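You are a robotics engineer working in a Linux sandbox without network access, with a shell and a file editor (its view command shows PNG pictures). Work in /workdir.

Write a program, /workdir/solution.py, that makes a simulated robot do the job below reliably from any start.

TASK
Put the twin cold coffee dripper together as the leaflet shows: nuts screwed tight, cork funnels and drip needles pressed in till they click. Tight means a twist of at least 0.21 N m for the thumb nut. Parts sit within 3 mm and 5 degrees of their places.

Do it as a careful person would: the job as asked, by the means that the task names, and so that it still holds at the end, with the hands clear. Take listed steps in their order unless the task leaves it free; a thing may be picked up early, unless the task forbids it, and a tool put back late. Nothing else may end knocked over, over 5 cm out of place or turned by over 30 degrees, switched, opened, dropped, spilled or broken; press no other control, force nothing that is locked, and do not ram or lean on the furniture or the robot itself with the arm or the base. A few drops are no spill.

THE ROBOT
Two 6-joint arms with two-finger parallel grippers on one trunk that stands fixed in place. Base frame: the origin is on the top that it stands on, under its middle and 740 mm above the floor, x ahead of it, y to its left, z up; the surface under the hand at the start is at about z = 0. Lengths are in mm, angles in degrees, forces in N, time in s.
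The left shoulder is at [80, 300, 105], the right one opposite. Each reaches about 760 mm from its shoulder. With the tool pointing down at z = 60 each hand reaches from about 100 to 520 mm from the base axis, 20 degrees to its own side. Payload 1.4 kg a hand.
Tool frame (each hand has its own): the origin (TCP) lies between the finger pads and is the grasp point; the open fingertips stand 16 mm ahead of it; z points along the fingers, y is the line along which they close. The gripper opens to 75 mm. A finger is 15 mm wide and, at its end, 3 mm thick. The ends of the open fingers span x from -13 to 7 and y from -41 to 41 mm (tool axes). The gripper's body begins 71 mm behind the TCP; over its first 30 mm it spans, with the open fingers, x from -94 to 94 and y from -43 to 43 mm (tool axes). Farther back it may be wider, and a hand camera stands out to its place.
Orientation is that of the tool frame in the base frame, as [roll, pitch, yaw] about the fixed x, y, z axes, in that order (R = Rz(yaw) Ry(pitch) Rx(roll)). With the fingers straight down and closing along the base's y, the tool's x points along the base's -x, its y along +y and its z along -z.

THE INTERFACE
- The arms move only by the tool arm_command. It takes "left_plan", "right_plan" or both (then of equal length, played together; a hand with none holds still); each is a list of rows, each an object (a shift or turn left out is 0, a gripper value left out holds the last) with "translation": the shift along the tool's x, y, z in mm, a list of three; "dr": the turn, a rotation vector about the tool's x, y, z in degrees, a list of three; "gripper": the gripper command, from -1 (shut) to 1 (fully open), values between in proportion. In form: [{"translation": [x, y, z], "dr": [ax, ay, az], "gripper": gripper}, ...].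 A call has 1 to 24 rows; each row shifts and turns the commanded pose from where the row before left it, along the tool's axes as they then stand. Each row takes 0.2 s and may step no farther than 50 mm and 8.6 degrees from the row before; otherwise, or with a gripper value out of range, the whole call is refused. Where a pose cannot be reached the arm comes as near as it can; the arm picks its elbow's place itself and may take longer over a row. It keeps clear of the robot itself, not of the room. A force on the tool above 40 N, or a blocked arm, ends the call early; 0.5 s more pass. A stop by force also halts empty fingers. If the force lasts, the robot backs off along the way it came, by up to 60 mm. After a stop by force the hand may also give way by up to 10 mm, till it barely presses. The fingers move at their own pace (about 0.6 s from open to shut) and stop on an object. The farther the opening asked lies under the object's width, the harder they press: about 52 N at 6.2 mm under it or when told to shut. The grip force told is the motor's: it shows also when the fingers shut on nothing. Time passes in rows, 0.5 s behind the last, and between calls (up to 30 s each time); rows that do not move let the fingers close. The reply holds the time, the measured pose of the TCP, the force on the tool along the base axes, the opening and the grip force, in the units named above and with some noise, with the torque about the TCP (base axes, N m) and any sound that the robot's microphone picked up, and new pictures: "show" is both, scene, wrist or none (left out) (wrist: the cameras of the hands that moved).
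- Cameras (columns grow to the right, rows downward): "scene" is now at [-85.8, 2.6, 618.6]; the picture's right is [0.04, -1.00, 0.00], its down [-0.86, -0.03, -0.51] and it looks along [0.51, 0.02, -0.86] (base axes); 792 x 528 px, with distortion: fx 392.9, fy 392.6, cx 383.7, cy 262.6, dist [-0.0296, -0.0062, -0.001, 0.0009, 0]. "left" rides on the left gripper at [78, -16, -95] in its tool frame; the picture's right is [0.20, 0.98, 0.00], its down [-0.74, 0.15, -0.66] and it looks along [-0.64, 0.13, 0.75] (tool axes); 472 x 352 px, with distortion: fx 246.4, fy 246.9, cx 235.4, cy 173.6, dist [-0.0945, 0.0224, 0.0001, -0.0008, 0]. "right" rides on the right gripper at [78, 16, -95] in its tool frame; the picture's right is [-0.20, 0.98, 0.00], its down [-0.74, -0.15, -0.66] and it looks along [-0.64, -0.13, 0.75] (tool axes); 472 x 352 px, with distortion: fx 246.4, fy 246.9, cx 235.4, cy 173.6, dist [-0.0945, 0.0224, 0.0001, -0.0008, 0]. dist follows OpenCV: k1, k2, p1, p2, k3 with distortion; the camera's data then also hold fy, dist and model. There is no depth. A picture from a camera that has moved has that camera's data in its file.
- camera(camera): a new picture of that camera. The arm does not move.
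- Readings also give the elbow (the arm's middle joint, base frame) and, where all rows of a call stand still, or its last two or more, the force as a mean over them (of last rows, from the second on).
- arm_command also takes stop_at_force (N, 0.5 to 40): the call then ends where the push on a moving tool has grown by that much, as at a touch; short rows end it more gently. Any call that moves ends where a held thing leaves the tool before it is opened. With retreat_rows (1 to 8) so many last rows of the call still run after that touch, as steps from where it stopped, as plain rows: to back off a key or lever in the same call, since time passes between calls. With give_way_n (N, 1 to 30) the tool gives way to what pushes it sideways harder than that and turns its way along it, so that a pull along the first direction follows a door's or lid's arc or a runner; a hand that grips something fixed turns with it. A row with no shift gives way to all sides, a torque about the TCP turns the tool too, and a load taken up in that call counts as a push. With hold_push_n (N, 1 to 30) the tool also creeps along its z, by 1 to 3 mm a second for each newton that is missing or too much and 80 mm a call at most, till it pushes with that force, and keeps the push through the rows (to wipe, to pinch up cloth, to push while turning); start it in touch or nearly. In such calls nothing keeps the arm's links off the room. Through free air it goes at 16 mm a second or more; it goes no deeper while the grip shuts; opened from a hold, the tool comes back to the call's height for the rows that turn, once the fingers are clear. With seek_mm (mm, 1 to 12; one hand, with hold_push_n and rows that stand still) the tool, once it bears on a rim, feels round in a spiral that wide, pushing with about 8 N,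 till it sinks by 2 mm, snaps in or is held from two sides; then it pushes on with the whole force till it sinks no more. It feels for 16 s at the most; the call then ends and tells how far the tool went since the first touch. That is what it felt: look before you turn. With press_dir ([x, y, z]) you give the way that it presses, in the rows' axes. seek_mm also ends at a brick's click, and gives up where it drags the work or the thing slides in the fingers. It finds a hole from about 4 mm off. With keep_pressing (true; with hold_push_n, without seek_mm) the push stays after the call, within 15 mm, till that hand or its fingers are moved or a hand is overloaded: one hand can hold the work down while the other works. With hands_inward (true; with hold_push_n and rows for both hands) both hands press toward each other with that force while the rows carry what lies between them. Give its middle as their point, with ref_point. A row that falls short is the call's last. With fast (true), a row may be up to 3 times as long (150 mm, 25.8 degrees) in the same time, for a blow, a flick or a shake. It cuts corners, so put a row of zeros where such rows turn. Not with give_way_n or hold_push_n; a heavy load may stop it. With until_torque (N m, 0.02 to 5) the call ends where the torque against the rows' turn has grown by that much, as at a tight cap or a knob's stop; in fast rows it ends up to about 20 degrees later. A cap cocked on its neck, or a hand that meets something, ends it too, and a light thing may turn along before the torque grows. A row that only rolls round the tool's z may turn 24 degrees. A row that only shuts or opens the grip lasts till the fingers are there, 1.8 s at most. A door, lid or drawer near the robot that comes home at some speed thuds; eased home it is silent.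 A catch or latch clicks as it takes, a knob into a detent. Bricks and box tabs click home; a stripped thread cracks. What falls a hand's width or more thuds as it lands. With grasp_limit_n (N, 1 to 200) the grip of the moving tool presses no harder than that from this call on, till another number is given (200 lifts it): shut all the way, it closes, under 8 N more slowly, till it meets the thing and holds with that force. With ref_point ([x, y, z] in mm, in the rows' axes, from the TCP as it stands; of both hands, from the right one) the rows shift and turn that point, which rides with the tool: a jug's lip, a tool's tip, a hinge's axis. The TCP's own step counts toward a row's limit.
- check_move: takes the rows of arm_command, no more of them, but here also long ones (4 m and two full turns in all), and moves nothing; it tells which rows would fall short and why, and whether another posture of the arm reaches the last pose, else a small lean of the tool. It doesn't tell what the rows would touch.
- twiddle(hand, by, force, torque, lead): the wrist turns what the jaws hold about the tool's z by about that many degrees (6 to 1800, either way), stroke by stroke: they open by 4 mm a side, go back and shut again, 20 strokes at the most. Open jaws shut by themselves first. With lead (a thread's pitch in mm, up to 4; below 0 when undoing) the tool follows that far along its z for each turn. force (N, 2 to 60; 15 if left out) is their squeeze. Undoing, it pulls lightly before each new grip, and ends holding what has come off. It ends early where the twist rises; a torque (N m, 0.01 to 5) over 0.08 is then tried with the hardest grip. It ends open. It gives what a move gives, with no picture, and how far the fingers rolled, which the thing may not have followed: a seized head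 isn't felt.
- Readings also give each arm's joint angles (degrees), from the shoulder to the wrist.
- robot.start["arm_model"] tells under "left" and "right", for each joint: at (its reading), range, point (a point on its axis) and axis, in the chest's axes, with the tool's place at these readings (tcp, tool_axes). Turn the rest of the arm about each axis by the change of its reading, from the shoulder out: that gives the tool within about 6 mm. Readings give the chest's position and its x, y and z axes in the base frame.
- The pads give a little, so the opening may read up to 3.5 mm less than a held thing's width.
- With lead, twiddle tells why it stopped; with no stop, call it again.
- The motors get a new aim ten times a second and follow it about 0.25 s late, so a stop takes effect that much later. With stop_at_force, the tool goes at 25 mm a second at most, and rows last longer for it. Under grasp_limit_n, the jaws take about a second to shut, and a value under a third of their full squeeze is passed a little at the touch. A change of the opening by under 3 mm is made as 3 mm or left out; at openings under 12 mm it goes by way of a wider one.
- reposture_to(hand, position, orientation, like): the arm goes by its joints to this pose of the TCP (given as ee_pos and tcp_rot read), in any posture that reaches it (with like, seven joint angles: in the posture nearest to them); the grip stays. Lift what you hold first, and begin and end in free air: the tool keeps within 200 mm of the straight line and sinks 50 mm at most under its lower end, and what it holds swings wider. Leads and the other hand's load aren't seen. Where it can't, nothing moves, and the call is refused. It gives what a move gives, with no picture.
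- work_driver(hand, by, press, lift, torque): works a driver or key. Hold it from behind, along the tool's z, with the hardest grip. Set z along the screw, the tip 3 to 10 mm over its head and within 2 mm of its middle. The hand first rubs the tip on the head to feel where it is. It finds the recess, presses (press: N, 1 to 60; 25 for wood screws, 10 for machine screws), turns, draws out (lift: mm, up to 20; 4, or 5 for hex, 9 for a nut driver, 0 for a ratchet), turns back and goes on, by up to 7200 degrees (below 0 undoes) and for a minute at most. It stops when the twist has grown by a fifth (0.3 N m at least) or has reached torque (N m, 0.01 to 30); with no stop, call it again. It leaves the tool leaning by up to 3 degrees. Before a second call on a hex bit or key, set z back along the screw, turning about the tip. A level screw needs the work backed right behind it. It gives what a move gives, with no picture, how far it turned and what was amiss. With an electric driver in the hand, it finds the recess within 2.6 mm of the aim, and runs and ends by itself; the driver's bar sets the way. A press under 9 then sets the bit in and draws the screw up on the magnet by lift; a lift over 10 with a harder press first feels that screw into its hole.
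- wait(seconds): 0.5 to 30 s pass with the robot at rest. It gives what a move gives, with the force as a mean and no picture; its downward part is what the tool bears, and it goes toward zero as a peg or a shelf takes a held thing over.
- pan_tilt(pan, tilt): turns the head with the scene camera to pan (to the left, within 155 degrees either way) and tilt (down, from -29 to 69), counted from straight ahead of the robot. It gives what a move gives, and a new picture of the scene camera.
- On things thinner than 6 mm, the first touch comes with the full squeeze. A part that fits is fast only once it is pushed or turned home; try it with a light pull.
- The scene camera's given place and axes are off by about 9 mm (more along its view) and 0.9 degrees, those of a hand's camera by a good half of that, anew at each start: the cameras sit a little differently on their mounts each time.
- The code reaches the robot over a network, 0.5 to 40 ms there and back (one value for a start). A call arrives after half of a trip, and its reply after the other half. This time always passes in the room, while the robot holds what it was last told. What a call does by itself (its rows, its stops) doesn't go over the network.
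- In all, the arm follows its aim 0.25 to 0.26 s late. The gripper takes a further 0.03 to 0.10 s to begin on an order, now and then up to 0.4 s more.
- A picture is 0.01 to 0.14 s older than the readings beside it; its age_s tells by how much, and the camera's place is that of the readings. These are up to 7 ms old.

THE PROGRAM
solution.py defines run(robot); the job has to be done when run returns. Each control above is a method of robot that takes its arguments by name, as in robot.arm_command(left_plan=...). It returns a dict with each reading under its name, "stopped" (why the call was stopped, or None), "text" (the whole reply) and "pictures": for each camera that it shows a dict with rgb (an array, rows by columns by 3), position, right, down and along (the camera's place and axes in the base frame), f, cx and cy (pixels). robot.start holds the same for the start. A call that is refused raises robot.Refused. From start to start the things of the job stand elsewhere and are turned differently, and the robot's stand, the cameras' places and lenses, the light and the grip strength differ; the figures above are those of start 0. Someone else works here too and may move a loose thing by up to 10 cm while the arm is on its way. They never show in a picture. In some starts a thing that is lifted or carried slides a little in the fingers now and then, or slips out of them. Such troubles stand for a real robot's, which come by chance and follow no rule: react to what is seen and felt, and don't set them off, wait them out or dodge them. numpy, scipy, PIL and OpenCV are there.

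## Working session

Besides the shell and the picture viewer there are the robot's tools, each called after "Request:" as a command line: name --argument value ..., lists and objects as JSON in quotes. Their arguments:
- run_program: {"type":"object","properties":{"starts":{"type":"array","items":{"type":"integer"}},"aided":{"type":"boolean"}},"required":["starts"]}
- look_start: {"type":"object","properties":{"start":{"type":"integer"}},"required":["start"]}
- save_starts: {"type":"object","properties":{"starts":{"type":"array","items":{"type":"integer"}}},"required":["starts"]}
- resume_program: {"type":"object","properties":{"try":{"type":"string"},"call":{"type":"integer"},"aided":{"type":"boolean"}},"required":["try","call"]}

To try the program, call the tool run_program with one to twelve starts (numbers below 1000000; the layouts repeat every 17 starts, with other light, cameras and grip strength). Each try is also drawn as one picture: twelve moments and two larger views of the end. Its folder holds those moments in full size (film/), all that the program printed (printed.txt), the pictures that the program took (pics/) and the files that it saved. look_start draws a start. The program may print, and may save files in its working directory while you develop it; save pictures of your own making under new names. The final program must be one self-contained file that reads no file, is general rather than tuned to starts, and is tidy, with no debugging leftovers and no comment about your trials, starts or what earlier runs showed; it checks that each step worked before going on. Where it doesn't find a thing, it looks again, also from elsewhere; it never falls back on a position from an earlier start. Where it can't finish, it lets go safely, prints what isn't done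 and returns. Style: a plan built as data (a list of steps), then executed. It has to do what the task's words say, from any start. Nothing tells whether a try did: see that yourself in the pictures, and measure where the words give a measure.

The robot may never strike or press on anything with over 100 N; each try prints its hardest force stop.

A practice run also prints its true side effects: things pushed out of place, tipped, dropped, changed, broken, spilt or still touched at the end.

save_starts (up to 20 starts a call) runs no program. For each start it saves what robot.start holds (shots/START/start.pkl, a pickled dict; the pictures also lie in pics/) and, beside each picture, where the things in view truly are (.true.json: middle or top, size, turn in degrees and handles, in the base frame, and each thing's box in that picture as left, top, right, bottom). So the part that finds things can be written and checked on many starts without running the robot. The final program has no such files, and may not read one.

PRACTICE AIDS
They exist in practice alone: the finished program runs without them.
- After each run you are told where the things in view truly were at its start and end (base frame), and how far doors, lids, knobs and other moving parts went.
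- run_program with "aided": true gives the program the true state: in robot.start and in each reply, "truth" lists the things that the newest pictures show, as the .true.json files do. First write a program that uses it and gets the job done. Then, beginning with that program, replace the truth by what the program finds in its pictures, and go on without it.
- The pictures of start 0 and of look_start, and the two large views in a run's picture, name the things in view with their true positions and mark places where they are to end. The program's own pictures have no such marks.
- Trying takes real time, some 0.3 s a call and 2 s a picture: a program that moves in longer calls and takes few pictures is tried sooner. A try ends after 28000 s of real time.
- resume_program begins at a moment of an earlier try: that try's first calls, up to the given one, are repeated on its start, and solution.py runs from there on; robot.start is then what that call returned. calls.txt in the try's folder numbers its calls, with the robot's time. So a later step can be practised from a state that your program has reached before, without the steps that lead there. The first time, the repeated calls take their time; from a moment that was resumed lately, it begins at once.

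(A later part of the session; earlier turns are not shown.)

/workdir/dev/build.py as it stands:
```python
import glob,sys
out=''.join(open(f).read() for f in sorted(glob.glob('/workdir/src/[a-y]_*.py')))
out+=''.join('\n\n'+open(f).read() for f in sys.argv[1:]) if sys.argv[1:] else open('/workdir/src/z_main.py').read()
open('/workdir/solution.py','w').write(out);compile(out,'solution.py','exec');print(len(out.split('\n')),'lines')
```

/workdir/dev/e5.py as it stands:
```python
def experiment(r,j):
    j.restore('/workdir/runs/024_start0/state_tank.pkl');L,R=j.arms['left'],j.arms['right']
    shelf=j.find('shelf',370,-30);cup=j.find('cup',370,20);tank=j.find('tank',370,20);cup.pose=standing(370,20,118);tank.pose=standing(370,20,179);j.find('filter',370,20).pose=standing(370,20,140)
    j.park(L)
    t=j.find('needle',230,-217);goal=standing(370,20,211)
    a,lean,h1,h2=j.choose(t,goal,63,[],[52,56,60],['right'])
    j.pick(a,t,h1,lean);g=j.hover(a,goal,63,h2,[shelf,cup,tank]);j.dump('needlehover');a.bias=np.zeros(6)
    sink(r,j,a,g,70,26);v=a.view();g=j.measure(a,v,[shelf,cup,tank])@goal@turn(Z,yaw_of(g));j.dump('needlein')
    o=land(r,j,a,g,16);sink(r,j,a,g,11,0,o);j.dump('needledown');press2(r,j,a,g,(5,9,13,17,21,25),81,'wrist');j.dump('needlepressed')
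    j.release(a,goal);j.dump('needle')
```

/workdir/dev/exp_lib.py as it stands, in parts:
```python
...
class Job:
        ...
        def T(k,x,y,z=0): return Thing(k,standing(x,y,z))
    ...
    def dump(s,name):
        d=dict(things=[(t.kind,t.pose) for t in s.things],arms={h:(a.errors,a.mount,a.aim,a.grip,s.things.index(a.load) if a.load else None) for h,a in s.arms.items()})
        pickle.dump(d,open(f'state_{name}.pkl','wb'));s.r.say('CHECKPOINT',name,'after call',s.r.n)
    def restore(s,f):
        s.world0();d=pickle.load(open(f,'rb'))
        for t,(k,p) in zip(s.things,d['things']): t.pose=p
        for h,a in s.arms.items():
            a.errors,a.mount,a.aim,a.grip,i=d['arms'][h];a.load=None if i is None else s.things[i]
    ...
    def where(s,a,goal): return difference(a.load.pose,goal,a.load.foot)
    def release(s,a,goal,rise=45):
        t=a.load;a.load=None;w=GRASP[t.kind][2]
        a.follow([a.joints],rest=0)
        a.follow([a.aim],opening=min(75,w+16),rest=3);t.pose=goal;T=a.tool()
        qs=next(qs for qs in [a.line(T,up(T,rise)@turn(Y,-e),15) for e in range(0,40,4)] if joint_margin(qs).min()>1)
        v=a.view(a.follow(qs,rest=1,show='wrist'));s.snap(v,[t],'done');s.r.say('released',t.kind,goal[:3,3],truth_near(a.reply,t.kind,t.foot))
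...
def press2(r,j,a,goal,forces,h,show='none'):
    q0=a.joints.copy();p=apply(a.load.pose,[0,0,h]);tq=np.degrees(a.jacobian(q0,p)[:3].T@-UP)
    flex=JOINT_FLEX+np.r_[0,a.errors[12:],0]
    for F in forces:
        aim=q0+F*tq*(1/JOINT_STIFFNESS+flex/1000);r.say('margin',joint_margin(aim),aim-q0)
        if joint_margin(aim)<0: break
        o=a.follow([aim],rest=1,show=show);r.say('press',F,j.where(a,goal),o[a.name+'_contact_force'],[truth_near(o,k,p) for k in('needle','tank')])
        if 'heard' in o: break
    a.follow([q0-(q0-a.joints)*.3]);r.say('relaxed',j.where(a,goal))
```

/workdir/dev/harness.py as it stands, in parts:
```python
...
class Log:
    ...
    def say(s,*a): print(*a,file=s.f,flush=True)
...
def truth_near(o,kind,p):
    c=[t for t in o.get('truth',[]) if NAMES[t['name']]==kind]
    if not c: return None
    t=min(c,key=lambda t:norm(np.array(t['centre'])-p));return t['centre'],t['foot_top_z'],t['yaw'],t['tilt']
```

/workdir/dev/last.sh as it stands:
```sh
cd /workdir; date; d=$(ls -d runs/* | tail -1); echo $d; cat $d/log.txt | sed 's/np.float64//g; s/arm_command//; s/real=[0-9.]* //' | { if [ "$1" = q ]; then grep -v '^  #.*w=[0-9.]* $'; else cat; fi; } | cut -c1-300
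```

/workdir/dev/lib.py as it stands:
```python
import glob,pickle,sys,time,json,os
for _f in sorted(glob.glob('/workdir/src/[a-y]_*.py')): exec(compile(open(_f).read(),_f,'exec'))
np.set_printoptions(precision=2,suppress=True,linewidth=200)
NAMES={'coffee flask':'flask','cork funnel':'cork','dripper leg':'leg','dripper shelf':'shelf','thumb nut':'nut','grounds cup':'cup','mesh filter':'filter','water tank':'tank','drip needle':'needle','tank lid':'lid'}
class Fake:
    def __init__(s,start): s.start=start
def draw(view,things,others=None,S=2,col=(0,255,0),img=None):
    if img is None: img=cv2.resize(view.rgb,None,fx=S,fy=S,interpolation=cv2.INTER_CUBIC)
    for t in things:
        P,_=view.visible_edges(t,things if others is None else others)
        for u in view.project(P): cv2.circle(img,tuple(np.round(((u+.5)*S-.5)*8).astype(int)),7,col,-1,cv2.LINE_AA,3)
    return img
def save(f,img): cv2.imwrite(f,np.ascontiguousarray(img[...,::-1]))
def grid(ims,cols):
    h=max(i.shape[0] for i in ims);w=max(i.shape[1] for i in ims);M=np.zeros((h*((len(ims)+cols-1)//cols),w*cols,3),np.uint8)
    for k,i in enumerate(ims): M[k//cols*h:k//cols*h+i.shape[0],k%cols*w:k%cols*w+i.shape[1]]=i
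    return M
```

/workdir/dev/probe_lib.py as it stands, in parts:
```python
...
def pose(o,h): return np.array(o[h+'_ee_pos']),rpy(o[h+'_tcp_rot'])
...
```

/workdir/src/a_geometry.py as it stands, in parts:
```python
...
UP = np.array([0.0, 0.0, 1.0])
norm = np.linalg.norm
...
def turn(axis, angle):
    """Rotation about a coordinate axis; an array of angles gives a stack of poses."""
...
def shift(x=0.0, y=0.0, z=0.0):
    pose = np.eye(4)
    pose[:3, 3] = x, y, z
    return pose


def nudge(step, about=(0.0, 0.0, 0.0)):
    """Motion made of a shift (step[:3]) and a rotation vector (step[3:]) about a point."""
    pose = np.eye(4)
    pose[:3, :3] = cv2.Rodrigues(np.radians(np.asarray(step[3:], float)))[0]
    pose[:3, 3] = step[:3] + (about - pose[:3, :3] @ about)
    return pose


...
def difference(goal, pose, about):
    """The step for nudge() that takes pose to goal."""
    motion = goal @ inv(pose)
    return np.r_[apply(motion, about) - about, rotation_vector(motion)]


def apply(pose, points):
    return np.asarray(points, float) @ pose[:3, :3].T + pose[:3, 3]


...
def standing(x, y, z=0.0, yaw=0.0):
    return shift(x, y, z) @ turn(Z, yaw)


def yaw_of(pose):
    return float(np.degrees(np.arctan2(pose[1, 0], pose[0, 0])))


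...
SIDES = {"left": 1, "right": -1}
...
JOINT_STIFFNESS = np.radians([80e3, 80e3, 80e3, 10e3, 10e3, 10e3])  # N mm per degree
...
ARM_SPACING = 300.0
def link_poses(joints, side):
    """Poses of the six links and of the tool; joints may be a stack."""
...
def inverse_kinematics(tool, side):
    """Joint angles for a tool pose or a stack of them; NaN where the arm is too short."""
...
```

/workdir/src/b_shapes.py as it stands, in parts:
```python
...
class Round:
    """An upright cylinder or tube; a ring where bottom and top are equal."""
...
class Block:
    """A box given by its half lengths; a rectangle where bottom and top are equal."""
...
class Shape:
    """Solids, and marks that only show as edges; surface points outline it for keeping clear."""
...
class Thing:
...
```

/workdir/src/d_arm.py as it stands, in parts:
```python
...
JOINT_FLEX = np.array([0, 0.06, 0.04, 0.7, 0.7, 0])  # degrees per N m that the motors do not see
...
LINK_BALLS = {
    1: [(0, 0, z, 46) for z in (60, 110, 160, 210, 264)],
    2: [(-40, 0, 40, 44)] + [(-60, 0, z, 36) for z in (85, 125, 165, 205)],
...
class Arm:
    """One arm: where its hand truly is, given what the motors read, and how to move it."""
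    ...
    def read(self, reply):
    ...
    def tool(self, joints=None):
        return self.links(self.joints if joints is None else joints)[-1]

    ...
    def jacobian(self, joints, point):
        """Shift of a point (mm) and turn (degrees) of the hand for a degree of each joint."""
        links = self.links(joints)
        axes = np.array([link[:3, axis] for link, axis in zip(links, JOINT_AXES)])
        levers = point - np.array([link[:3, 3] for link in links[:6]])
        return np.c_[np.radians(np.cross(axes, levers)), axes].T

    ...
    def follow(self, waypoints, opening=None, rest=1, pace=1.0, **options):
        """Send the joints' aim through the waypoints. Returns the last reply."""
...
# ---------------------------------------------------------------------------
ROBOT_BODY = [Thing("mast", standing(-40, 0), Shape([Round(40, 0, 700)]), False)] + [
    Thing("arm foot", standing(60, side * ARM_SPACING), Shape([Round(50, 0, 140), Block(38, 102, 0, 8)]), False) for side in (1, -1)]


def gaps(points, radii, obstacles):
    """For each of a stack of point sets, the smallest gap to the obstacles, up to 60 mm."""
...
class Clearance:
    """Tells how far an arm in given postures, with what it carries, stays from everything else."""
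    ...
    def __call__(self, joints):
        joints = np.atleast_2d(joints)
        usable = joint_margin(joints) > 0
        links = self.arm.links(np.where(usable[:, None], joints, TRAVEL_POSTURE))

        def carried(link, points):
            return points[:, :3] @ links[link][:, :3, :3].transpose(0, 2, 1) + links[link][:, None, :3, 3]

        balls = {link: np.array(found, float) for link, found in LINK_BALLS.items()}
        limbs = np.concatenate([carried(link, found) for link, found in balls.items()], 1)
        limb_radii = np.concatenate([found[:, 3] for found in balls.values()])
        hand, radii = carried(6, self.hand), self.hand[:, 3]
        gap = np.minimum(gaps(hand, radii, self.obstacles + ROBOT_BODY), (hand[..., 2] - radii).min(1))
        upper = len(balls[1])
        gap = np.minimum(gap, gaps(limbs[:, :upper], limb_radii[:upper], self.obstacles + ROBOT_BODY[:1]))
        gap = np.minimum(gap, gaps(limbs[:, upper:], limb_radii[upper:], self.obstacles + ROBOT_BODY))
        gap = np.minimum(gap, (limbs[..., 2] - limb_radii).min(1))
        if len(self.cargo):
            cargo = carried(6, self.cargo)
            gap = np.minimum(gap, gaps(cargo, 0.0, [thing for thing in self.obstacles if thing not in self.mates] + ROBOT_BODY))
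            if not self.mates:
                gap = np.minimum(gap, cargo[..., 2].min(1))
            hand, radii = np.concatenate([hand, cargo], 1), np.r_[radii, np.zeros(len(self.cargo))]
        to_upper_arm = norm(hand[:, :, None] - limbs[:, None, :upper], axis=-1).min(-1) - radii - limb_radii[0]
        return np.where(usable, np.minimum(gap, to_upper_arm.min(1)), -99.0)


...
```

```bash
cd /workdir; cut -c1-700 runs/026_start0/log.txt | head -20
```

```text
  #1 reposture_to right t=1.2 real=0.9 rows=0 F=[-1.2, 1.0, -1.3] M=[0.03, 0.03, -0.03] w=75.0 
{'stopped': None, 'text': "right hand would fall short: row 18, 19, 20, 21, 22, 23, 24 (row 18: the arm would meet the robot's body; short by 7.0 mm and 1.0 degrees; no clear posture reaches the last pose from here)", 'right hand would fall short': "row 18, 19, 20, 21, 22, 23, 24 (row 18: the arm would meet the robot's body; short by 7.0 mm and 1.0 degrees; no clear posture reaches the last pose from here)"}
{'stopped': None, 'text': "right hand would fall short: row 21, 22, 23, 24 (row 21: the arm would meet the robot's body; short by 5.0 mm and 0.0 degrees; no clear posture reaches the last pose from here; it does with the tool turned by [-12.0, -8.0, -4.0] degrees about the base axes)", 'right hand would fall short': "row 21, 22, 23, 24 (row 21: the arm would meet the robot's body; short by 5.0 mm and 0.0 degrees; no clear posture reaches the last pose from here; it does with the tool turned by [-12.0, -8.0, -4.0] degrees about the base axes)"}
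{'stopped': None, 'text': "right hand would fall short: row 17, 18, 19, 20, 21, 22, 23, 24 (row 17: the arm would meet the robot's body; short by 6.0 mm and 1.0 degrees; no clear posture reaches the last pose from here)", 'right hand would fall short': "row 17, 18, 19, 20, 21, 22, 23, 24 (row 17: the arm would meet the robot's body; short by 6.0 mm and 1.0 degrees; no clear posture reaches the last pose from here)"}
{'stopped': None, 'text': 'every row is in reach', 'every row is in reach': ''}
{'stopped': None, 'text': 'every row is in reach', 'every row is in reach': ''}
```

```bash
cd /workdir && cat > /tmp/a.py <<'E'
exec(open('dev/lib.py').read())
import re
D=pickle.load(open('runs/026_start0/probe.pkl','rb'));a=Arm(Fake(pickle.load(open('shots/0/start.pkl','rb'))),'right')
free=[];hit=[]
for qs,t in D:
    m=re.search(r'\(row (\d+): ([^;]*)',t)
    if not m: free+=list(qs[7:]);continue
    k=int(m[1])-1
    if 'body' not in m[2]: print(t[:200]);continue
    free+=list(qs[7:k]);hit.append(qs[k])
free=np.array(free);hit=np.array(hit);print(len(free),len(hit))
C=Clearance(a,[],50);print(np.percentile(C(hit),[0,10,50,90,97,100]),np.percentile(C(free),[0,1,5,10,50]))
pickle.dump((free,hit),open('dev/selfhit.pkl','wb'))
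def seg(P,A,B):
    d=B-A;t=np.clip(((P-A)*d).sum(-1)/np.maximum((d*d).sum(-1),1e-9),0,1);return norm(P-A-t[...,None]*d,axis=-1)
def feats(Q):
    L=link_poses(Q,-1);pt=lambda k,p:L[k][:,:3,:3]@np.array(p,float)+L[k][:,:3,3]
    mov={'cam':pt(6,a.mount[:3,3]),'tip':pt(6,[0,0,10]),'body':pt(6,[-44,0,-82]),'bodyfar':pt(6,[-80,0,-70]),'j5':pt(5,[0,0,0]),'j4':pt(3,[0,0,0]),'elbow':pt(2,[0,0,0])}
    o=np.zeros((len(Q),3))
    fix={'col':(o+[60,-300,0],o+[60,-300,60]),'sh':(pt(1,[0,0,0]),)*2,'upper':(pt(1,[0,0,40]),pt(2,[0,0,0])),'mast':(o+[-40,0,0],o+[-40,0,700]),'trunk':(o+[0,0,0],o+[0,0,105])}
    return {f'{m}-{f}':seg(P,*AB) for m,P in mov.items() for f,AB in fix.items() if not(m=='elbow' and f in('upper','sh','col'))}
F=feats(free);H=feats(hit);left=np.ones(len(hit),bool)
for k in F: print(k,round(F[k].min()),np.percentile(F[k],.5).round(),(H[k]<F[k].min()).sum(),end=' | ')
print()
for it in range(8):
    k=max(F,key=lambda k:(left&(H[k]<np.percentile(F[k],1))).sum());s=left&(H[k]<np.percentile(F[k],1));print(k,np.percentile(F[k],1),s.sum(),np.sort(H[k][s])[[0,-1]] if s.any() else '');left&=~s
print(left.sum())
for q,c in zip(hit,C(hit)):
    if c>12: print(q,c.round(),link_poses(q,-1)[-1][:3,3],{k:round(v[0]) for k,v in feats(q[None]).items() if v[0]<115})
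E
python3 /tmp/a.py
```

```text
3467 196
[-22.99  -8.58   1.75  13.88  16.42  28.61] [-17.72  -8.29  -0.58   4.04  23.79]
cam-col 85 95.0 2 | cam-sh 53 60.0 5 | cam-upper 45 53.0 2 | cam-mast 46 56.0 0 | cam-trunk 60 103.0 0 | tip-col 74 95.0 0 | tip-sh 56 66.0 2 | tip-upper 91 98.0 2 | tip-mast 20 67.0 0 | tip-trunk 8 49.0 0 | body-col 145 161.0 1 | body-sh 97 116.0 1 | body-upper 112 126.0 1 | body-mast 72 101.0 0 | body-trunk 86 140.0 0 | bodyfar-col 150 161.0 3 | bodyfar-sh 106 120.0 3 | bodyfar-upper 116 129.0 1 | bodyfar-mast 43 72.0 0 | bodyfar-trunk 104 145.0 1 | j5-col 173 199.0 1 | j5-sh 124 151.0 1 | j5-upper 126 148.0 2 | j5-mast 137 143.0 1 | j5-trunk 163 207.0 0 | j4-col 156 234.0 0 | j4-sh 108 185.0 0 | j4-upper 102 168.0 0 | j4-mast 138 144.0 1 | j4-trunk 225 268.0 0 | elbow-mast 105 122.0 2 | elbow-trunk 149 173.0 1 | 
cam-sh 62.13985165912844 49 [47.67 62.09]
body-upper 127.39702003843514 28 [112.79 127.32]
cam-upper 55.25425988789833 18 [42.13 54.95]
tip-col 100.28786263571573 10 [85.95 98.35]
j5-trunk 217.87819259702331 6 [180.53 209.64]
body-col 163.41184445484876 5 [155.15 163.16]
elbow-mast 130.41493959646837 4 [101.82 121.6 ]
tip-sh 71.69348458072741 1 [70.5 70.5]
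75
[-92.96 -37.2  140.28  75.85   8.22 -69.35] 15.0 [  -9.68 -397.97   85.43] {'tip-sh': 109, 'body-sh': 111}
[-19.69 -37.63 139.66  75.56   0.01 -75.31] 16.0 [ 149.1  -377.12   81.25] {'tip-sh': 105, 'body-sh': 114}
[  69.37  -40.52  138.45   78.47    3.28 -100.84] 14.0 [ 152.46 -203.83   94.86] {'body-sh': 113, 'bodyfar-sh': 104}
[-48.1  -36.5  134.35  82.31  16.75  90.98] 16.0 [ 131.77 -388.66   97.38] {'tip-sh': 96}
[-81.79 -35.82 140.15  76.41  -9.07 -99.25] 16.0 [  60.86 -422.73   71.51] {'tip-sh': 111, 'body-sh': 111, 'bodyfar-sh': 114}
[-31.11 -41.95 138.52  77.79  -5.36  89.32] 16.0 [ 190.3  -309.31   98.63] {'body-sh': 114, 'bodyfar-sh': 110}
[-85.78 -39.18 134.27  83.88   6.06  98.49] 29.0 [  94.   -411.26  103.96] {'tip-sh': 97}
[-115.05  -35.75  129.38   82.92    0.77  -43.67] 15.0 [ -10.49 -373.81  122.36] {'cam-upper': 99, 'tip-sh': 84, 'tip-upper': 109}
[ 49.9  -32.37 134.38  84.48 -24.06 -99.8 ] 18.0 [ 109.72 -197.14   92.96] {'tip-sh': 98}
[-64.54 -37.29 136.74  77.97 -22.9  -82.18] 13.0 [ 132.31 -394.75   89.93] {'cam-sh': 114, 'tip-sh': 104}
[ 74.6  -23.03 136.61  20.74 -40.97 -29.67] 16.0 [ 48.17   5.67 128.27] {'tip-mast': 84, 'tip-trunk': 49, 'bodyfar-mast': 102}
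[-141.41  -37.95  135.25   80.83  -12.92  -84.73] 13.0 [ -31.18 -365.7    95.75] {'tip-sh': 95}
[ 47.06 -41.37 129.42  84.33  -9.49 -64.02] 13.0 [ 137.75 -233.47  126.6 ] {'tip-sh': 84, 'tip-upper': 111}
[-42.9  -35.32 135.75  79.95 -21.01 -88.93] 17.0 [ 158.13 -365.89   90.15] {'tip-sh': 102}
[ 47.6  -41.42 132.91  84.81  -1.88 -84.79] 22.0 [ 158.05 -249.49  115.28] {'tip-sh': 92}
[-45.78 -39.69 141.98  71.28  28.23  76.35] 13.0 [ 114.43 -414.7    74.31] {}
[ -11.51  -41.09  137.03   80.23    6.25 -102.34] 18.0 [ 166.85 -383.84  104.91] {'bodyfar-sh': 103, 'bodyfar-upper': 113}
[-14.88 -32.11 135.38  76.07  -1.25  40.63] 13.0 [ 166.16 -294.83   90.86] {'tip-col': 108, 'tip-sh': 91}
[ -8.87 -39.5  129.56  82.9    5.63  45.18] 13.0 [ 157.21 -300.25  124.03] {'tip-col': 112, 'tip-sh': 79, 'tip-upper': 106}
[-77.71 -41.7  139.42  76.78  -7.04  96.5 ] 12.0 [ 148.4  -406.19   96.62] {'body-sh': 113, 'bodyfar-sh': 104}
[-74.6  -63.06 146.38  42.31  33.3   17.04] 16.0 [  28.95 -490.45  150.36] {'cam-col': 111, 'cam-sh': 71, 'cam-upper': 103, 'elbow-mast': 102}
[-114.32  -29.62  133.19   80.7    -3.72   22.44] 15.0 [  50.75 -387.38  100.28] {'cam-upper': 84, 'tip-col': 92, 'tip-sh': 70, 'tip-upper': 100}
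[ 46.77 -37.93 129.63  83.18  -2.01 -44.68] 12.0 [ 143.2  -248.13  122.93] {'cam-upper': 96, 'tip-col': 112, 'tip-sh': 80, 'tip-upper': 106}
[-110.98  -38.67  137.39   74.76   14.89   68.71] 12.0 [  14.75 -409.33   87.88] {'tip-sh': 103}
[-72.01 -36.74 130.6   82.22   4.57  57.12] 15.0 [ 114.36 -391.01  116.27] {'tip-sh': 87, 'tip-upper': 115}
[-115.26  -48.56  143.25   41.58  -11.46  -10.75] 14.0 [  -4.83 -495.98  117.31] {'cam-col': 109, 'cam-sh': 68, 'cam-upper': 93}
[-101.44  -39.02  137.12   79.75    0.99  102.72] 18.0 [  74.76 -429.     94.61] {'tip-sh': 113, 'bodyfar-sh': 109}
[-67.01 -35.76 141.91  73.74   8.01 -72.44] 16.0 [  41.44 -421.89   75.96] {'tip-sh': 115, 'body-sh': 109, 'bodyfar-sh': 115}
[ 50.02 -54.14 154.52  62.31  58.03  66.73] 16.0 [ 215.76 -300.52   82.03] {'cam-col': 89, 'cam-sh': 81}
[-46.82 -33.36 137.13  74.9   -0.54  57.93] 14.0 [ 163.12 -353.1    85.14] {'tip-sh': 102}
```

```bash
cd /workdir && python3 - <<'E'
s=open('src/d_arm.py').read()
s=s.replace('''ROBOT_BODY = [Thing("mast", standing(-40, 0), Shape([Round(40, 0, 700)]), False)] + [
    Thing("arm foot", standing(60, side * ARM_SPACING), Shape([Round(50, 0, 140), Block(38, 102, 0, 8)]), False) for side in (1, -1)]
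''','''ROBOT_BODY = [Thing("mast", standing(-40, 0), Shape([Round(52, 0, 700)]), False)] + [
    Thing("arm foot", standing(60, side * ARM_SPACING), Shape([Round(60, 0, 150), Block(38, 102, 0, 8)]), False) for side in (1, -1)]
SELF_GAP = 12.0  # the robot refuses to come nearer than this to its own upper arm
''').replace("- radii - limb_radii[0]\n","- radii - limb_radii[0] - SELF_GAP\n").replace("1: [(0, 0, z, 46) for z in (60, 110, 160, 210, 264)]","1: [(0, 0, z, 46) for z in (0, 40, 80, 125, 170, 215, 264)]")
s=s.replace("gap = np.minimum(gap, gaps(limbs[:, :upper], limb_radii[:upper], self.obstacles + ROBOT_BODY[:1]))","gap = np.minimum(gap, gaps(limbs[:, 2:upper], limb_radii[2:upper], self.obstacles + ROBOT_BODY[:1]))")
open('src/d_arm.py','w').write(s)
E
cat > /tmp/a.py <<'E'
exec(open('dev/lib.py').read())
a=Arm(Fake(pickle.load(open('shots/0/start.pkl','rb'))),'right')
free,hit=pickle.load(open('dev/selfhit.pkl','rb'))
C=Clearance(a,[],50);print(np.percentile(C(hit),[0,10,50,90,97,100]),np.percentile(C(free),[0,1,5,10,50]))
E
python3 /tmp/a.py; sed -i 's/^    j.park(L)/    L.read(r.start);L.aim=L.joints/; s/\[52,56,60\],\[.right.\]/[52,56,60],["left","right"]/' dev/e5.py;python3 dev/build.py dev/harness.py dev/exp_lib.py dev/e5.py; head -5 runs/025_start0/log.txt; tail -8 runs/025_start0/calls.txt
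```

```text
[-32.99 -22.4  -13.45  -2.6    1.5    4.55] [-29.09 -20.09 -13.77  -9.51   9.96]
934 lines
route 2 0.1
  #1 arm_command left t=629.3 real=5.0 rows=24 F=[1.3, -2.3, -1.6] M=[0.05, -0.03, 0.02] w=72.5 
  #2 arm_command left t=630.8 real=1.8 rows=5 F=[-0.2, -0.8, 0.2] M=[0.03, -0.03, 0.04] w=72.5 
choice (np.float64(50.980880399718735), 'right', 52, [(np.float64(30.81306116756558), np.float64(10.0), np.float64(22.6), array([14.7, 14.7, 14.7])), (np.float64(32.76781923215316), np.float64(40.0), np.float64(8.4), array([12.3, 45.4, 59.7]))])
route 3 0.4
389 621.0 s arm_command
390 622.5 s arm_command
391 623.9 s arm_command
392 629.3 s arm_command
393 630.8 s arm_command
394 637.0 s arm_command
395 639.7 s arm_command
396 640.5 s arm_command
```

Request:
resume_program --try "025_start0" --call 393 --aided true

```text
start 0: the program ran to its end; ended at 671 s after 19 calls; force stops 0; side effects: cd needle0 is still touched; picture: runs/027_start0/film.png
truly, at the start (base frame, mm): dripper shelf middle [245.0, -30.0, 17.0], turned -90.0 degrees; dripper leg middle [490.0, 20.0, 76.0], turned -90.0 degrees; coffee flask middle [113.0, -52.0, 36.0], turned -65.0 degrees; grounds cup middle [398.0, 277.0, 34.0], turned -13.0 degrees; mesh filter middle [231.0, 335.0, 30.0], turned 12.0 degrees; water tank middle [506.0, 275.0, 48.0], turned -175.0 degrees; tank lid middle [464.0, 172.0, 8.0], turned 104.0 degrees; dripper leg middle [490.0, -80.0, 76.0], turned -90.0 degrees; coffee flask middle [235.0, -333.0, 36.0], turned -85.0 degrees; grounds cup middle [339.0, -254.0, 34.0], turned -24.0 degrees; mesh filter middle [132.0, -232.0, 30.0], turned -8.0 degrees; water tank middle [653.0, -326.0, 48.0], turned -99.0 degrees; tank lid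 middle [477.0, -155.0, 8.0], turned -170.0 degrees; cork funnel middle [106.0, 101.0, 8.0], turned 166.0 degrees; thumb nut middle [200.0, 244.0, 8.0], turned -12.0 degrees; drip needle middle [230.0, -217.0, 52.0], turned 90.0 degrees
truly, at the end (base frame, mm): dripper shelf middle [370.0, -31.0, 131.0], turned -89.0 degrees; dripper leg middle [370.0, 85.0, 80.0], turned -90.0 degrees; coffee flask middle [370.0, 19.0, 55.0], turned -95.0 degrees; grounds cup middle [371.0, 19.0, 152.0], turned -134.0 degrees; water tank middle [375.0, 17.0, 229.0], turned 95.0 degrees; tank lid middle [464.0, 172.0, 8.0], turned 104.0 degrees; dripper leg middle [370.0, -145.0, 80.0], turned -90.0 degrees; coffee flask middle [370.0, -81.0, 55.0], turned -26.0 degrees; grounds cup middle [339.0, -254.0, 34.0], turned -24.0 degrees; mesh filter middle [132.0, -232.0, 30.0], turned -8.0 degrees; water tank middle [653.0, -326.0, 48.0], turned -99.0 degrees; cork funnel middle [370.0, 19.0, 92.0], turned -165.0 degrees; thumb nut middle [370.0, 85.0, 144.0], turned -67.0 degrees; drip needle middle [374.0, 18.0, 262.0], turned 121.0 degrees; cork funnel middle [370.0, -81.0, 92.0], turned 58.0 degrees; thumb nut middle [307.0, 231.0, 8.0], turned -82.0 degrees
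CRASH
```

```bash
cd /workdir && sh dev/last.sh q
```

```text
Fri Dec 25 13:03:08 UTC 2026
runs/027_start0
choice ((53.178682439804525), 'left', 52, [((32.88288878371665), (-70.0), (71.0), array([39.6, 41.2, 46.8])), ((32.895793656087875), (-40.0), (10.4), array([12.3, 45.4, 55.3]))])
route 5 0.3
look needle [ 1.74 -1.74  0.27  0.    0.    0.  ] [0.6  1.14 0.51 0.   0.   0.  ] (0.8548387096774194, 62) [ 231.74 -218.74    8.27] ([230.0, -217.0, 52.0], [8.0, 96.0], 90.0, 0)
settle [[-3.4, -0.9, 14.3], [0.5, 0.1, 1.0]] rot [ 0.12  0.03 -0.19] bias [ 0.33  1.14  0.4  -0.61  0.32  0.7 ]
gripped 10.5 51.8
route 4 0.4
inhand [ 0.03  0.27 -0.2  -0.05  0.78  0.06] [0.31 0.18 0.52 0.41 0.49 0.34] (0.9133858267716536, 127) centre [367.1   26.15 333.66] tilt 0.3 ([369.0, 23.0, 337.0], [293.0, 381.0], 120.0, 1)
refs [-0.22 -0.07 -0.18 -0.    0.01 -0.  ] [1.49 1.01 0.95 0.49 0.49 0.5 ] [[0.0, 0.0], [0.0, 0.0], [0.32, 44.0]]
CHECKPOINT needlehover after call 8
down [-2.61  3.23 26.06  0.09  0.57  0.3 ]
  #10 camera left t=None rows=0 F=None M=None w=None {'taken': ''}
inhand [-0.09  0.08  0.06 -0.02 -0.05  0.03] [0.39 0.21 0.57 0.46 0.96 0.42] (0.9183673469387755, 49) centre [367.53  23.14 280.88] tilt 0.5 ([370.0, 22.0, 282.0], [238.0, 326.0], 121.0, 1)
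refs [-2.24  1.2  -0.28  0.64  0.68 -0.  ] [0.47 0.3  0.2  0.24 0.28 0.5 ] [[0.0, 0.0], [0.0, 0.0], [0.54, 169.0]]
CHECKPOINT needlein after call 10
  aim [-2.81  3.3   0.22] [0.11 0.55 0.19]
  aim [-0.26  2.15  1.01] [-0.26  0.21  0.31]
  aim [-0.21  0.59  1.5 ] [-0.28 -0.15 -0.05]
peck 0 [0. 0.] [-1.08  0.5   9.6   0.08  0.3  -0.15]
down [-0.11 -0.36  1.94 -0.24 -0.1  -0.15]
CHECKPOINT needledown after call 15
margin 29.67623755564975 [-0.    1.52  1.08  5.61  0.03 -0.01]
press 5 [-1.18  2.92  0.71  0.08  0.28 -0.05] [2.0, -0.9, 4.2] [([368.0, 21.0, 257.0], [213.0, 301.0], 121.0, 0), ([369.0, 20.0, 227.0], [179.0, 274.0], 95.0, 0)]
margin 25.191095895826585 [-0.01  2.74  1.94 10.09  0.05 -0.01]
press 9 [-2.07  4.17 -1.14  0.34  0.59 -0.15] [-1.1, -0.4, 4.3] [([369.0, 21.0, 257.0], [213.0, 301.0], 121.0, 1), ([369.0, 20.0, 227.0], [179.0, 274.0], 95.0, 0)]
margin 20.70595423600342 [-0.01  3.96  2.8  14.58  0.07 -0.01]
press 13 [-3.29  5.58 -2.17  0.75  0.89 -0.09] [1.4, -0.8, 8.9] [([368.0, 21.0, 257.0], [213.0, 301.0], 121.0, 1), ([368.0, 20.0, 227.0], [179.0, 274.0], 95.0, 0)]
margin 16.22081257618025 [-0.02  5.18  3.67 19.06  0.1  -0.02]
  #19  left t=671.1 rows=2 F=[-1.3, 1.0, -0.6] M=[-0.12, -0.03, -0.01] w=10.5 {'stopped': 'stopped in row 2 (left hand): the arm was blocked; the commanded pose is now the measured one', 'stops so far': 1, 'stopped in row 2 (left hand)': 'the arm was blocked; the commanded pose is now the measured o
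Traceback (most recent call last):
  File "solution.py", line 870, in run
    try: experiment(r,j)
         ~~~~~~~~~~^^^^^
  File "solution.py", line 932, in experiment
    o=land(r,j,a,g,16);sink(r,j,a,g,11,0,o);j.dump('needledown');press2(r,j,a,g,(5,9,13,17,21,25),81,'wrist');j.dump('needlepressed')
                                                                 ~~~~~~^^^^^^^^^^^^^^^^^^^^^^^^^^^^^^^^^^^^^^
  File "solution.py", line 919, in press2
    o=a.follow([aim],rest=1,show=show);r.say('press',F,j.where(a,goal),o[a.name+'_contact_force'],[truth_near(o,k,p) for k in('needle','tank')])
  File "solution.py", line 618, in follow
    raise Trouble(f"the {self.name} arm was stopped: {reply['stopped'] or 'out of reach'}")
<run_path>.Trouble: the left arm was stopped: stopped in row 2 (left hand): the arm was blocked; the commanded pose is now the measured one
```

```bash
cd /workdir && cat > /tmp/a.py <<'E'
exec(open('dev/lib.py').read())
L=pickle.load(open('runs/027_start0/log.pkl','rb'))
d=pickle.load(open('runs/027_start0/state_needledown.pkl','rb'));aim=d['arms']['left'][2]
A=link_poses(aim,1)[-1]
for i in range(15,20):
    n,k,o=L[i];a=Arm(Fake(o),'left')
    if i>15:
        for row in k['left_plan']: A=A@nudge(np.r_[row['translation'],row['dr']])
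    q=inverse_kinematics(A,1);T=a.tool();J=a.jacobian(a.joints,T[:3,3])
    tau=JOINT_STIFFNESS*(q-a.joints);W=-np.linalg.solve(np.r_[np.degrees(J[:3]),J[3:]*1000].T,tau)
    print(i,len(k['left_plan']),o['clock'],a.joints,q-a.joints,difference(A,link_poses(a.joints,1)[-1],T[:3,3]),W,o['left_contact_force'],o['left_moment'])
print(o['text'])
E
python3 /tmp/a.py; ls runs/027_start0/*.png runs/027_start0/pics
```

```text
15 3 666.6 [-40.14   2.28  75.55  52.72   1.95  -1.07] [-0.55  0.49  0.33 -0.84 -0.64  0.23] [ 1.75 -3.93 -3.37  0.43 -0.4  -0.21] [ 1.11  2.5   2.3  -0.13  0.56 -0.31] [2.2, -1.1, 3.4] [0.01, 0.03, -0.05]
16 3 667.8 [-39.85   2.17  75.6   53.28   2.11  -0.95] [-0.3   1.63  1.02  5.05 -0.13 -0.12] [-12.94   8.47 -29.42   4.96   5.9   -0.12] [-1.57  3.08  0.9  -1.04 -0.91 -0.11] [2.0, -0.9, 4.2] [-0.04, -0.13, 0.06]
17 2 668.7 [-39.74   2.18  75.78  53.49   2.27  -0.82] [-0.41  2.84  1.71  9.31 -0.27 -0.26] [-24.94  17.99 -49.17   8.93  10.62  -0.04] [-3.42  5.26  0.5  -1.99 -1.89 -0.14] [-1.1, -0.4, 4.3] [-0.19, -0.19, 0.04]
18 2 669.7 [-39.8    2.34  75.53  54.09   2.11  -0.8 ] [-0.36  3.9   2.82 13.2  -0.09 -0.28] [-37.85  28.62 -66.99  12.73  15.35  -0.08] [-3.25  4.73  4.55 -1.93 -1.95 -0.09] [1.4, -0.8, 8.9] [-0.14, -0.28, 0.03]
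19 2 671.1 [-39.82   2.27  75.47  51.11   2.26  -1.08] [-0.34  5.2   3.75 20.67 -0.21 -0.01] [-59.75  48.   -91.66  19.16  22.58  -0.2 ] [-4.93  5.81  3.57 -3.09 -3.24 -0.01] [-1.3, 1.0, -0.6] [-0.12, -0.03, -0.01]
clock: 671.1
left_ee_pos: [375.2, 27.6, 294.7]
left_tcp_rot: [-176.4, 51.1, 141.9]
left_contact_force: [-1.3, 1.0, -0.6]
left_moment: [-0.12, -0.03, -0.01]
left_grip_width: 10.5
left_gripper_force: 51.3
left_joint angles: [39.8, 2.3, 0.0, 75.4, 51.2, 87.7, 1.0]
left_elbow: [83.1, 280.0, 369.0]
right_ee_pos: [-130.2, -627.5, 237.0]
right_tcp_rot: [179.8, 30.1, 59.7]
right_contact_force: [1.0, 0.3, -0.9]
right_moment: [0.04, -0.01, -0.01]
right_grip_width: 32.3
right_gripper_force: 0.2
right_joint angles: [-120.3, 9.9, 0.0, 70.0, 69.9, 89.8, 0.0]
right_elbow: [26.9, -357.0, 365.0]
left joints allow a turn about the tool's z of: [120.0, -120.0]
chest position: [-0.1, -0.0, 105.1]
chest axes: [[1.0, 0.0, 0.0], [0.0, 1.0, 0.0], [0.0, 0.0, 1.0]]
head pan, tilt: [2.0, 59.1]
stops so far: 1
stopped in row 2 (left hand): the arm was blocked; the commanded pose is now the measured one
runs/027_start0/film.png
runs/027_start0/v01_look.png
runs/027_start0/v02_hover.png
runs/027_start0/v03_hover.png

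runs/027_start0/pics:
461_left.json
461_left.png
467_left.json
467_left.png
470_left.json
470_left.png
476_left.json
476_left.png
477_left.json
477_left.png
478_left.json
478_left.png
479_left.json
479_left.png
```

```bash
cd /workdir && cat > /tmp/a.py <<'E'
exec(open('dev/lib.py').read())
def go(run,state,first,last,h='left'):
    L=pickle.load(open(f'runs/{run}/log.pkl','rb'))
    d=pickle.load(open(state,'rb'));aim=d['arms'][h][2]
    A=link_poses(aim,SIDES[h])[-1]
    for i in range(first,last):
        n,k,o=L[i]
        if n!='arm_command' or h+'_plan' not in k: continue
        a=Arm(Fake(o),h)
        for row in k[h+'_plan']: A=A@nudge(np.r_[row['translation'],row['dr']])
        q=inverse_kinematics(A,SIDES[h]);T=link_poses(a.joints,SIDES[h])[-1];J=a.jacobian(a.joints,T[:3,3])
        tau=-np.r_[np.degrees(J[:3]),J[3:]*1000].T@np.r_[o[h+'_contact_force'],o[h+'_moment']]
        print(i,len(k[h+'_plan']),q-a.joints,tau/JOINT_STIFFNESS,o[h+'_contact_force'],o[h+'_moment'])
go('027_start0','runs/027_start0/state_needlehover.pkl',9,20)
print()
go('017_start0','runs/016_start0/state_legs.pkl',1,17)
print(pickle.load(open('dev/cal0c.pkl','rb')))
E
python3 /tmp/a.py
```

```text
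9 9 [-0.22  0.23  0.16 -0.89 -0.12  0.29] [-0.05  0.43  1.11  7.15  0.16  0.23] [3.0, -2.5, 3.8] [0.03, 0.05, 0.04]
11 4 [-0.24  0.25  0.16 -0.91 -0.21  0.19] [-0.15  0.38  0.86  5.26  0.52 -0.27] [2.5, -1.4, 3.0] [0.06, 0.03, -0.02]
12 4 [-0.54  0.4   0.14 -0.87 -0.4   0.35] [-0.02  0.47  1.33  8.82  0.07  0.07] [3.8, -3.2, 4.4] [0.04, 0.04, 0.01]
13 4 [-0.58  0.65 -0.05 -0.65 -0.55  0.25] [ 0.02  0.32  0.49  2.73 -0.1  -0.08] [0.8, -0.7, 1.6] [-0.02, -0.03, -0.02]
14 3 [-0.56  0.47 -0.12 -0.89 -0.65  0.23] [-0.28  0.53  0.96  5.13  0.94 -0.35] [2.5, -0.9, 3.3] [0.07, 0.03, -0.01]
15 3 [-0.55  0.49  0.33 -0.84 -0.64  0.23] [-0.15  0.62  1.04  5.34  0.27 -0.24] [2.2, -1.1, 3.4] [0.01, 0.03, -0.05]
16 3 [-0.3   1.63  1.02  5.05 -0.13 -0.12] [-0.23  0.98  1.35  6.6   0.96 -0.12] [2.0, -0.9, 4.2] [-0.04, -0.13, 0.06]
17 2 [-0.41  2.84  1.71  9.31 -0.27 -0.26] [ 0.27  1.46  1.32  4.54 -1.01  0.46] [-1.1, -0.4, 4.3] [-0.19, -0.19, 0.04]
18 2 [-0.36  3.9   2.82 13.2  -0.09 -0.28] [-0.11  2.48  2.7  10.96  0.48 -0.24] [1.4, -0.8, 8.9] [-0.14, -0.28, 0.03]
19 2 [-0.34  5.2   3.75 20.67 -0.21 -0.01] [ 0.04  0.12 -0.18 -1.68 -0.41  0.27] [-1.3, 1.0, -0.6] [-0.12, -0.03, -0.01]

1 14 [-0.05 -0.31  0.08  0.21  0.43  0.55] [-0.23  0.07  0.51  3.01  1.77 -0.17] [2.1, -1.8, 0.2] [0.06, -0.05, 0.03]
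2 3 [-0.25  0.14  0.59 -0.41  0.3   0.15] [ 0.07  0.23  0.26 -0.85 -0.79  0.56] [-0.9, 0.0, 2.3] [0.05, 0.0, 0.06]
3 1 [-0.21  0.31  0.38 -0.41  0.51  0.22] [-0.21  0.05 -0.01 -0.87  1.69 -0.27] [1.3, 0.9, 0.8] [0.04, -0.04, 0.02]
4 5 [-0.13  0.26  0.22 -0.19  0.3   0.1 ] [-0.1   0.16  0.22  0.24  0.8  -0.12] [0.7, 0.1, 1.1] [-0.02, -0.04, 0.01]
5 3 [-0.11 -0.08 -0.62  0.2   0.19  0.12] [-0.03 -0.27 -0.38  0.26  0.19  0.19] [0.0, 0.1, -2.4] [-0.02, -0.01, 0.04]
6 16 [-0.27  0.57 -0.09 -0.06  0.21 -0.04] [ 0.06 -0.41 -0.89 -5.86  0.22  0.08] [-3.5, 2.7, -1.7] [0.04, -0.04, 0.02]
7 1 [ 0.19 -0.37  0.89 -0.46  0.29  0.16] [-0.08  0.5   1.41  9.78 -0.09 -0.01] [5.9, -4.7, 2.1] [0.01, 0.07, -0.01]
8 1 [ 0.22 -0.39  0.09 -0.    0.31  0.26] [ 0.02  0.86  1.69 10.24  0.17  0.07] [5.8, -5.1, 3.2] [0.06, -0.05, 0.0]
9 1 [ 0.21 -0.59  0.04 -0.32  0.37  0.41] [ 0.24 -0.34 -0.52 -2.67 -0.79  0.42] [-2.2, 0.7, -1.3] [-0.02, -0.01, 0.04]
10 3 [ 0.18 -0.84  1.65 -1.17 -0.13  0.37] [ 0.06  0.6   0.89  4.25 -0.14  0.23] [2.5, -2.5, 2.3] [0.07, 0.02, 0.02]
11 1 [0.15 2.02 1.35 0.27 0.14 0.2 ] [0.16 2.52 2.35 6.56 0.03 0.3 ] [3.7, -4.0, 9.0] [0.14, -0.13, 0.02]
12 1 [0.13 4.27 2.65 0.43 0.05 0.2 ] [ 0.25  3.66  1.82 -3.89 -0.6   0.19] [-2.7, 1.2, 12.6] [-0.04, -0.26, 0.0]
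13 1 [ 0.09  5.81  3.77  0.39 -0.1   0.18] [ 0.19  5.69  3.81  1.79 -0.12  0.48] [1.3, -2.1, 20.1] [0.13, -0.28, 0.04]
14 2 [ 0.37 -0.1   0.15  0.12  0.2   0.2 ] [-0.02 -0.16 -0.72 -5.3   0.74 -0.14] [-3.1, 2.8, -0.7] [0.04, -0.11, 0.0]
15 1 [ 0.08 -0.07  0.2  -0.12 -0.09  0.08] [-0.19 -0.56 -1.18 -7.25  0.67 -0.23] [-3.7, 4.1, -2.0] [-0.02, 0.01, 0.0]
16 4 [ 0.05 -0.09  0.24 -0.14 -0.09  0.05] [-0.27 -0.19 -0.44 -2.76  0.76 -0.24] [-1.0, 2.1, -0.7] [-0.03, 0.01, 0.0]
{'left': (array([ -0.36,  -0.24,   0.  ,  -2.19,  -2.15,   0.56, -11.96,  -4.39,  -4.01,  -0.19,  -0.48,  -0.13,  -0.02,  -0.21,   0.14,   0.05]), array([[  0.2 ,  -0.74,  -0.64,  80.85],
       [  0.98,   0.15,   0.13, -14.21],
       [  0.  ,  -0.65,   0.76, -98.71],
       [  0.  ,   0.  ,   0.  ,   1.  ]])), 'right': (array([ 0.22, -0.51, -0.11,  1.77,  0.55,  6.2 , 10.43, -3.39, -2.15, -0.31, -0.89,  0.08,  0.04,  0.04, -0.11,  0.24]), array([[ -0.21,  -0.74,  -0.64,  81.73],
       [  0.98,  -0.15,  -0.14,  13.91],
       [  0.  ,  -0.65,   0.76, -98.01],
       [  0.  ,   0.  ,   0.  ,   1.  ]]))}
```

```bash
cd /workdir
python3 - <<'E'
s=open('/workdir/dev/exp_lib.py').read()
s=s.replace("flex=JOINT_FLEX+np.r_[0,a.errors[12:],0]","flex=JOINT_FLEX")
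open('/workdir/dev/exp_lib.py','w').write(s)
E
cat > dev/e5.py <<'E'
def experiment(r,j):
    j.restore('/workdir/runs/027_start0/state_needledown.pkl');L,R=j.arms['left'],j.arms['right'];a=L;a.read(r.start)
    goal=standing(370,20,211);g=shift(-2.2,1.2,-.3)@goal@turn(Z,yaw_of(a.load.pose))
    press2(r,j,a,g,(6,10,12,13,14,15,16,17,18,19,20),81,'wrist');j.dump('needlepressed')
    j.release(a,goal);j.dump('needle')
E
python3 dev/build.py dev/harness.py dev/exp_lib.py dev/e5.py
```

```text
929 lines
```

Request:
resume_program --try "027_start0" --call 408 --aided true

```text
start 0: the program ran to its end; ended at 673 s after 6 calls; force stops 0; side effects: cd needle0 is still touched; picture: runs/028_start0/film.png
truly, at the start (base frame, mm): dripper shelf middle [245.0, -30.0, 17.0], turned -90.0 degrees; dripper leg middle [490.0, 20.0, 76.0], turned -90.0 degrees; coffee flask middle [113.0, -52.0, 36.0], turned -65.0 degrees; grounds cup middle [398.0, 277.0, 34.0], turned -13.0 degrees; mesh filter middle [231.0, 335.0, 30.0], turned 12.0 degrees; water tank middle [506.0, 275.0, 48.0], turned -175.0 degrees; tank lid middle [464.0, 172.0, 8.0], turned 104.0 degrees; dripper leg middle [490.0, -80.0, 76.0], turned -90.0 degrees; coffee flask middle [235.0, -333.0, 36.0], turned -85.0 degrees; grounds cup middle [339.0, -254.0, 34.0], turned -24.0 degrees; mesh filter middle [132.0, -232.0, 30.0], turned -8.0 degrees; water tank middle [653.0, -326.0, 48.0], turned -99.0 degrees; tank lid middle [477.0, -155.0, 8.0], turned -170.0 degrees; cork funnel middle [106.0, 101.0, 8.0], turned 166.0 degrees; thumb nut middle [200.0, 244.0, 8.0], turned -12.0 degrees; drip needle middle [230.0, -217.0, 52.0], turned 90.0 degrees
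truly, at the end (base frame, mm): dripper shelf middle [370.0, -31.0, 131.0], turned -89.0 degrees; dripper leg middle [370.0, 85.0, 80.0], turned -90.0 degrees; coffee flask middle [370.0, 19.0, 55.0], turned -95.0 degrees; grounds cup middle [371.0, 19.0, 152.0], turned -133.0 degrees; water tank middle [373.0, 18.0, 227.0], turned 95.0 degrees; tank lid middle [464.0, 172.0, 8.0], turned 104.0 degrees; dripper leg middle [370.0, -145.0, 80.0], turned -90.0 degrees; coffee flask middle [370.0, -81.0, 55.0], turned -26.0 degrees; grounds cup middle [339.0, -254.0, 34.0], turned -24.0 degrees; mesh filter middle [132.0, -232.0, 30.0], turned -8.0 degrees; water tank middle [653.0, -326.0, 48.0], turned -99.0 degrees; cork funnel middle [370.0, 19.0, 92.0], turned -165.0 degrees; thumb nut middle [370.0, 85.0, 144.0], turned -67.0 degrees; drip needle middle [373.0, 19.0, 260.0], turned 121.0 degrees; cork funnel middle [370.0, -81.0, 92.0], turned 58.0 degrees; thumb nut middle [307.0, 231.0, 8.0], turned -82.0 degrees
CRASH
```

```bash
cd /workdir && sh dev/last.sh q
```

```text
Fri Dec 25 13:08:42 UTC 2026
runs/028_start0
margin 28.751382372850713 [-0.01  1.88  1.79  6.58  0.03 -0.01]
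press 6 [-0.    2.6   0.26  0.87  0.73  0.12] [1.9, -1.3, 4.3] [([370.0, 20.0, 257.0], [213.0, 301.0], 121.0, 0), ([370.0, 20.0, 226.0], [179.0, 274.0], 95.0, 0)]
margin 24.36178860810645 [-0.01  3.13  2.99 10.97  0.06 -0.01]
press 10 [-1.36  4.98 -1.87  0.98  1.15 -0.02] [1.3, -2.5, 10.8] [([370.0, 20.0, 257.0], [213.0, 301.0], 121.0, 1), ([370.0, 20.0, 226.0], [179.0, 274.0], 95.0, 0)]
margin 22.166991725734334 [-0.01  3.75  3.58 13.17  0.07 -0.01]
press 12 [-1.95  5.12 -2.35  1.15  1.14 -0.06] [2.1, -0.5, 11.0] [([369.0, 21.0, 257.0], [213.0, 301.0], 121.0, 1), ([370.0, 20.0, 226.0], [179.0, 274.0], 95.0, 0)]
margin 21.06959328454826 [-0.01  4.06  3.88 14.27  0.07 -0.01]
press 13 [-2.16  5.42 -2.65  1.21  1.22 -0.06] [1.5, 0.1, 11.3] [([369.0, 21.0, 257.0], [213.0, 301.0], 121.0, 1), ([370.0, 20.0, 226.0], [179.0, 274.0], 95.0, 0)]
margin 19.972194843362203 [-0.01  4.38  4.18 15.36  0.08 -0.02]
press 14 [-2.72  5.48 -2.85  1.32  1.25 -0.08] [1.5, -0.7, 13.1] [([369.0, 21.0, 257.0], [213.0, 301.0], 121.0, 1), ([370.0, 20.0, 226.0], [179.0, 274.0], 95.0, 0)]
margin 18.87479640217613 [-0.01  4.69  4.48 16.46  0.08 -0.02]
  #6  left t=673.0 rows=2 F=[-0.9, 1.1, -2.0] M=[-0.1, -0.05, 0.0] w=10.5 {'stopped': 'stopped in row 2 (left hand): the arm was blocked; the commanded pose is now the measured one', 'stops so far': 1, 'stopped in row 2 (left hand)': 'the arm was blocked; the commanded pose is now the measured one'}
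Traceback (most recent call last):
  File "solution.py", line 870, in run
    try: experiment(r,j)
         ~~~~~~~~~~^^^^^
  File "solution.py", line 927, in experiment
    press2(r,j,a,g,(6,10,12,13,14,15,16,17,18,19,20),81,'wrist');j.dump('needlepressed')
    ~~~~~~^^^^^^^^^^^^^^^^^^^^^^^^^^^^^^^^^^^^^^^^^^^^^^^^^^^^^^
  File "solution.py", line 919, in press2
    o=a.follow([aim],rest=1,show=show);r.say('press',F,j.where(a,goal),o[a.name+'_contact_force'],[truth_near(o,k,p) for k in('needle','tank')])
  File "solution.py", line 618, in follow
    raise Trouble(f"the {self.name} arm was stopped: {reply['stopped'] or 'out of reach'}")
<run_path>.Trouble: the left arm was stopped: stopped in row 2 (left hand): the arm was blocked; the commanded pose is now the measured one
```

```bash
cd /workdir && cat > dev/e5.py <<'E'
def experiment(r,j):
    j.restore('/workdir/runs/027_start0/state_needledown.pkl');L,R=j.arms['left'],j.arms['right'];a=L;a.read(r.start)
    goal=standing(370,20,211);g=shift(-2.2,1.2,-.3)@goal@turn(Z,yaw_of(a.load.pose))
    q0=a.joints.copy();p=apply(a.load.pose,[0,0,81]);tq=np.degrees(a.jacobian(q0,p)[:3].T@-UP)*(1/JOINT_STIFFNESS+JOINT_FLEX/1000)
    a.follow([q0+12*tq],rest=0)
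    d=a.jacobian(q0,p)[:3]@tq;r.say('dir',d)
    Rm=link_poses(a.aim,1)[-1][:3,:3]
    for F in (14,18,22):
        o=a.read(r.arm_command(left_plan=[{}]*5,hold_push_n=F,press_dir=(Rm.T@-UP).tolist(),show='wrist'));r.say(o['text'][-420:]);r.say('press',F,j.where(a,g),[truth_near(o,k,p) for k in('needle','tank')])
        if 'heard' in o or o['stopped']: break
E
python3 dev/build.py dev/harness.py dev/exp_lib.py dev/e5.py
```

```text
934 lines
```

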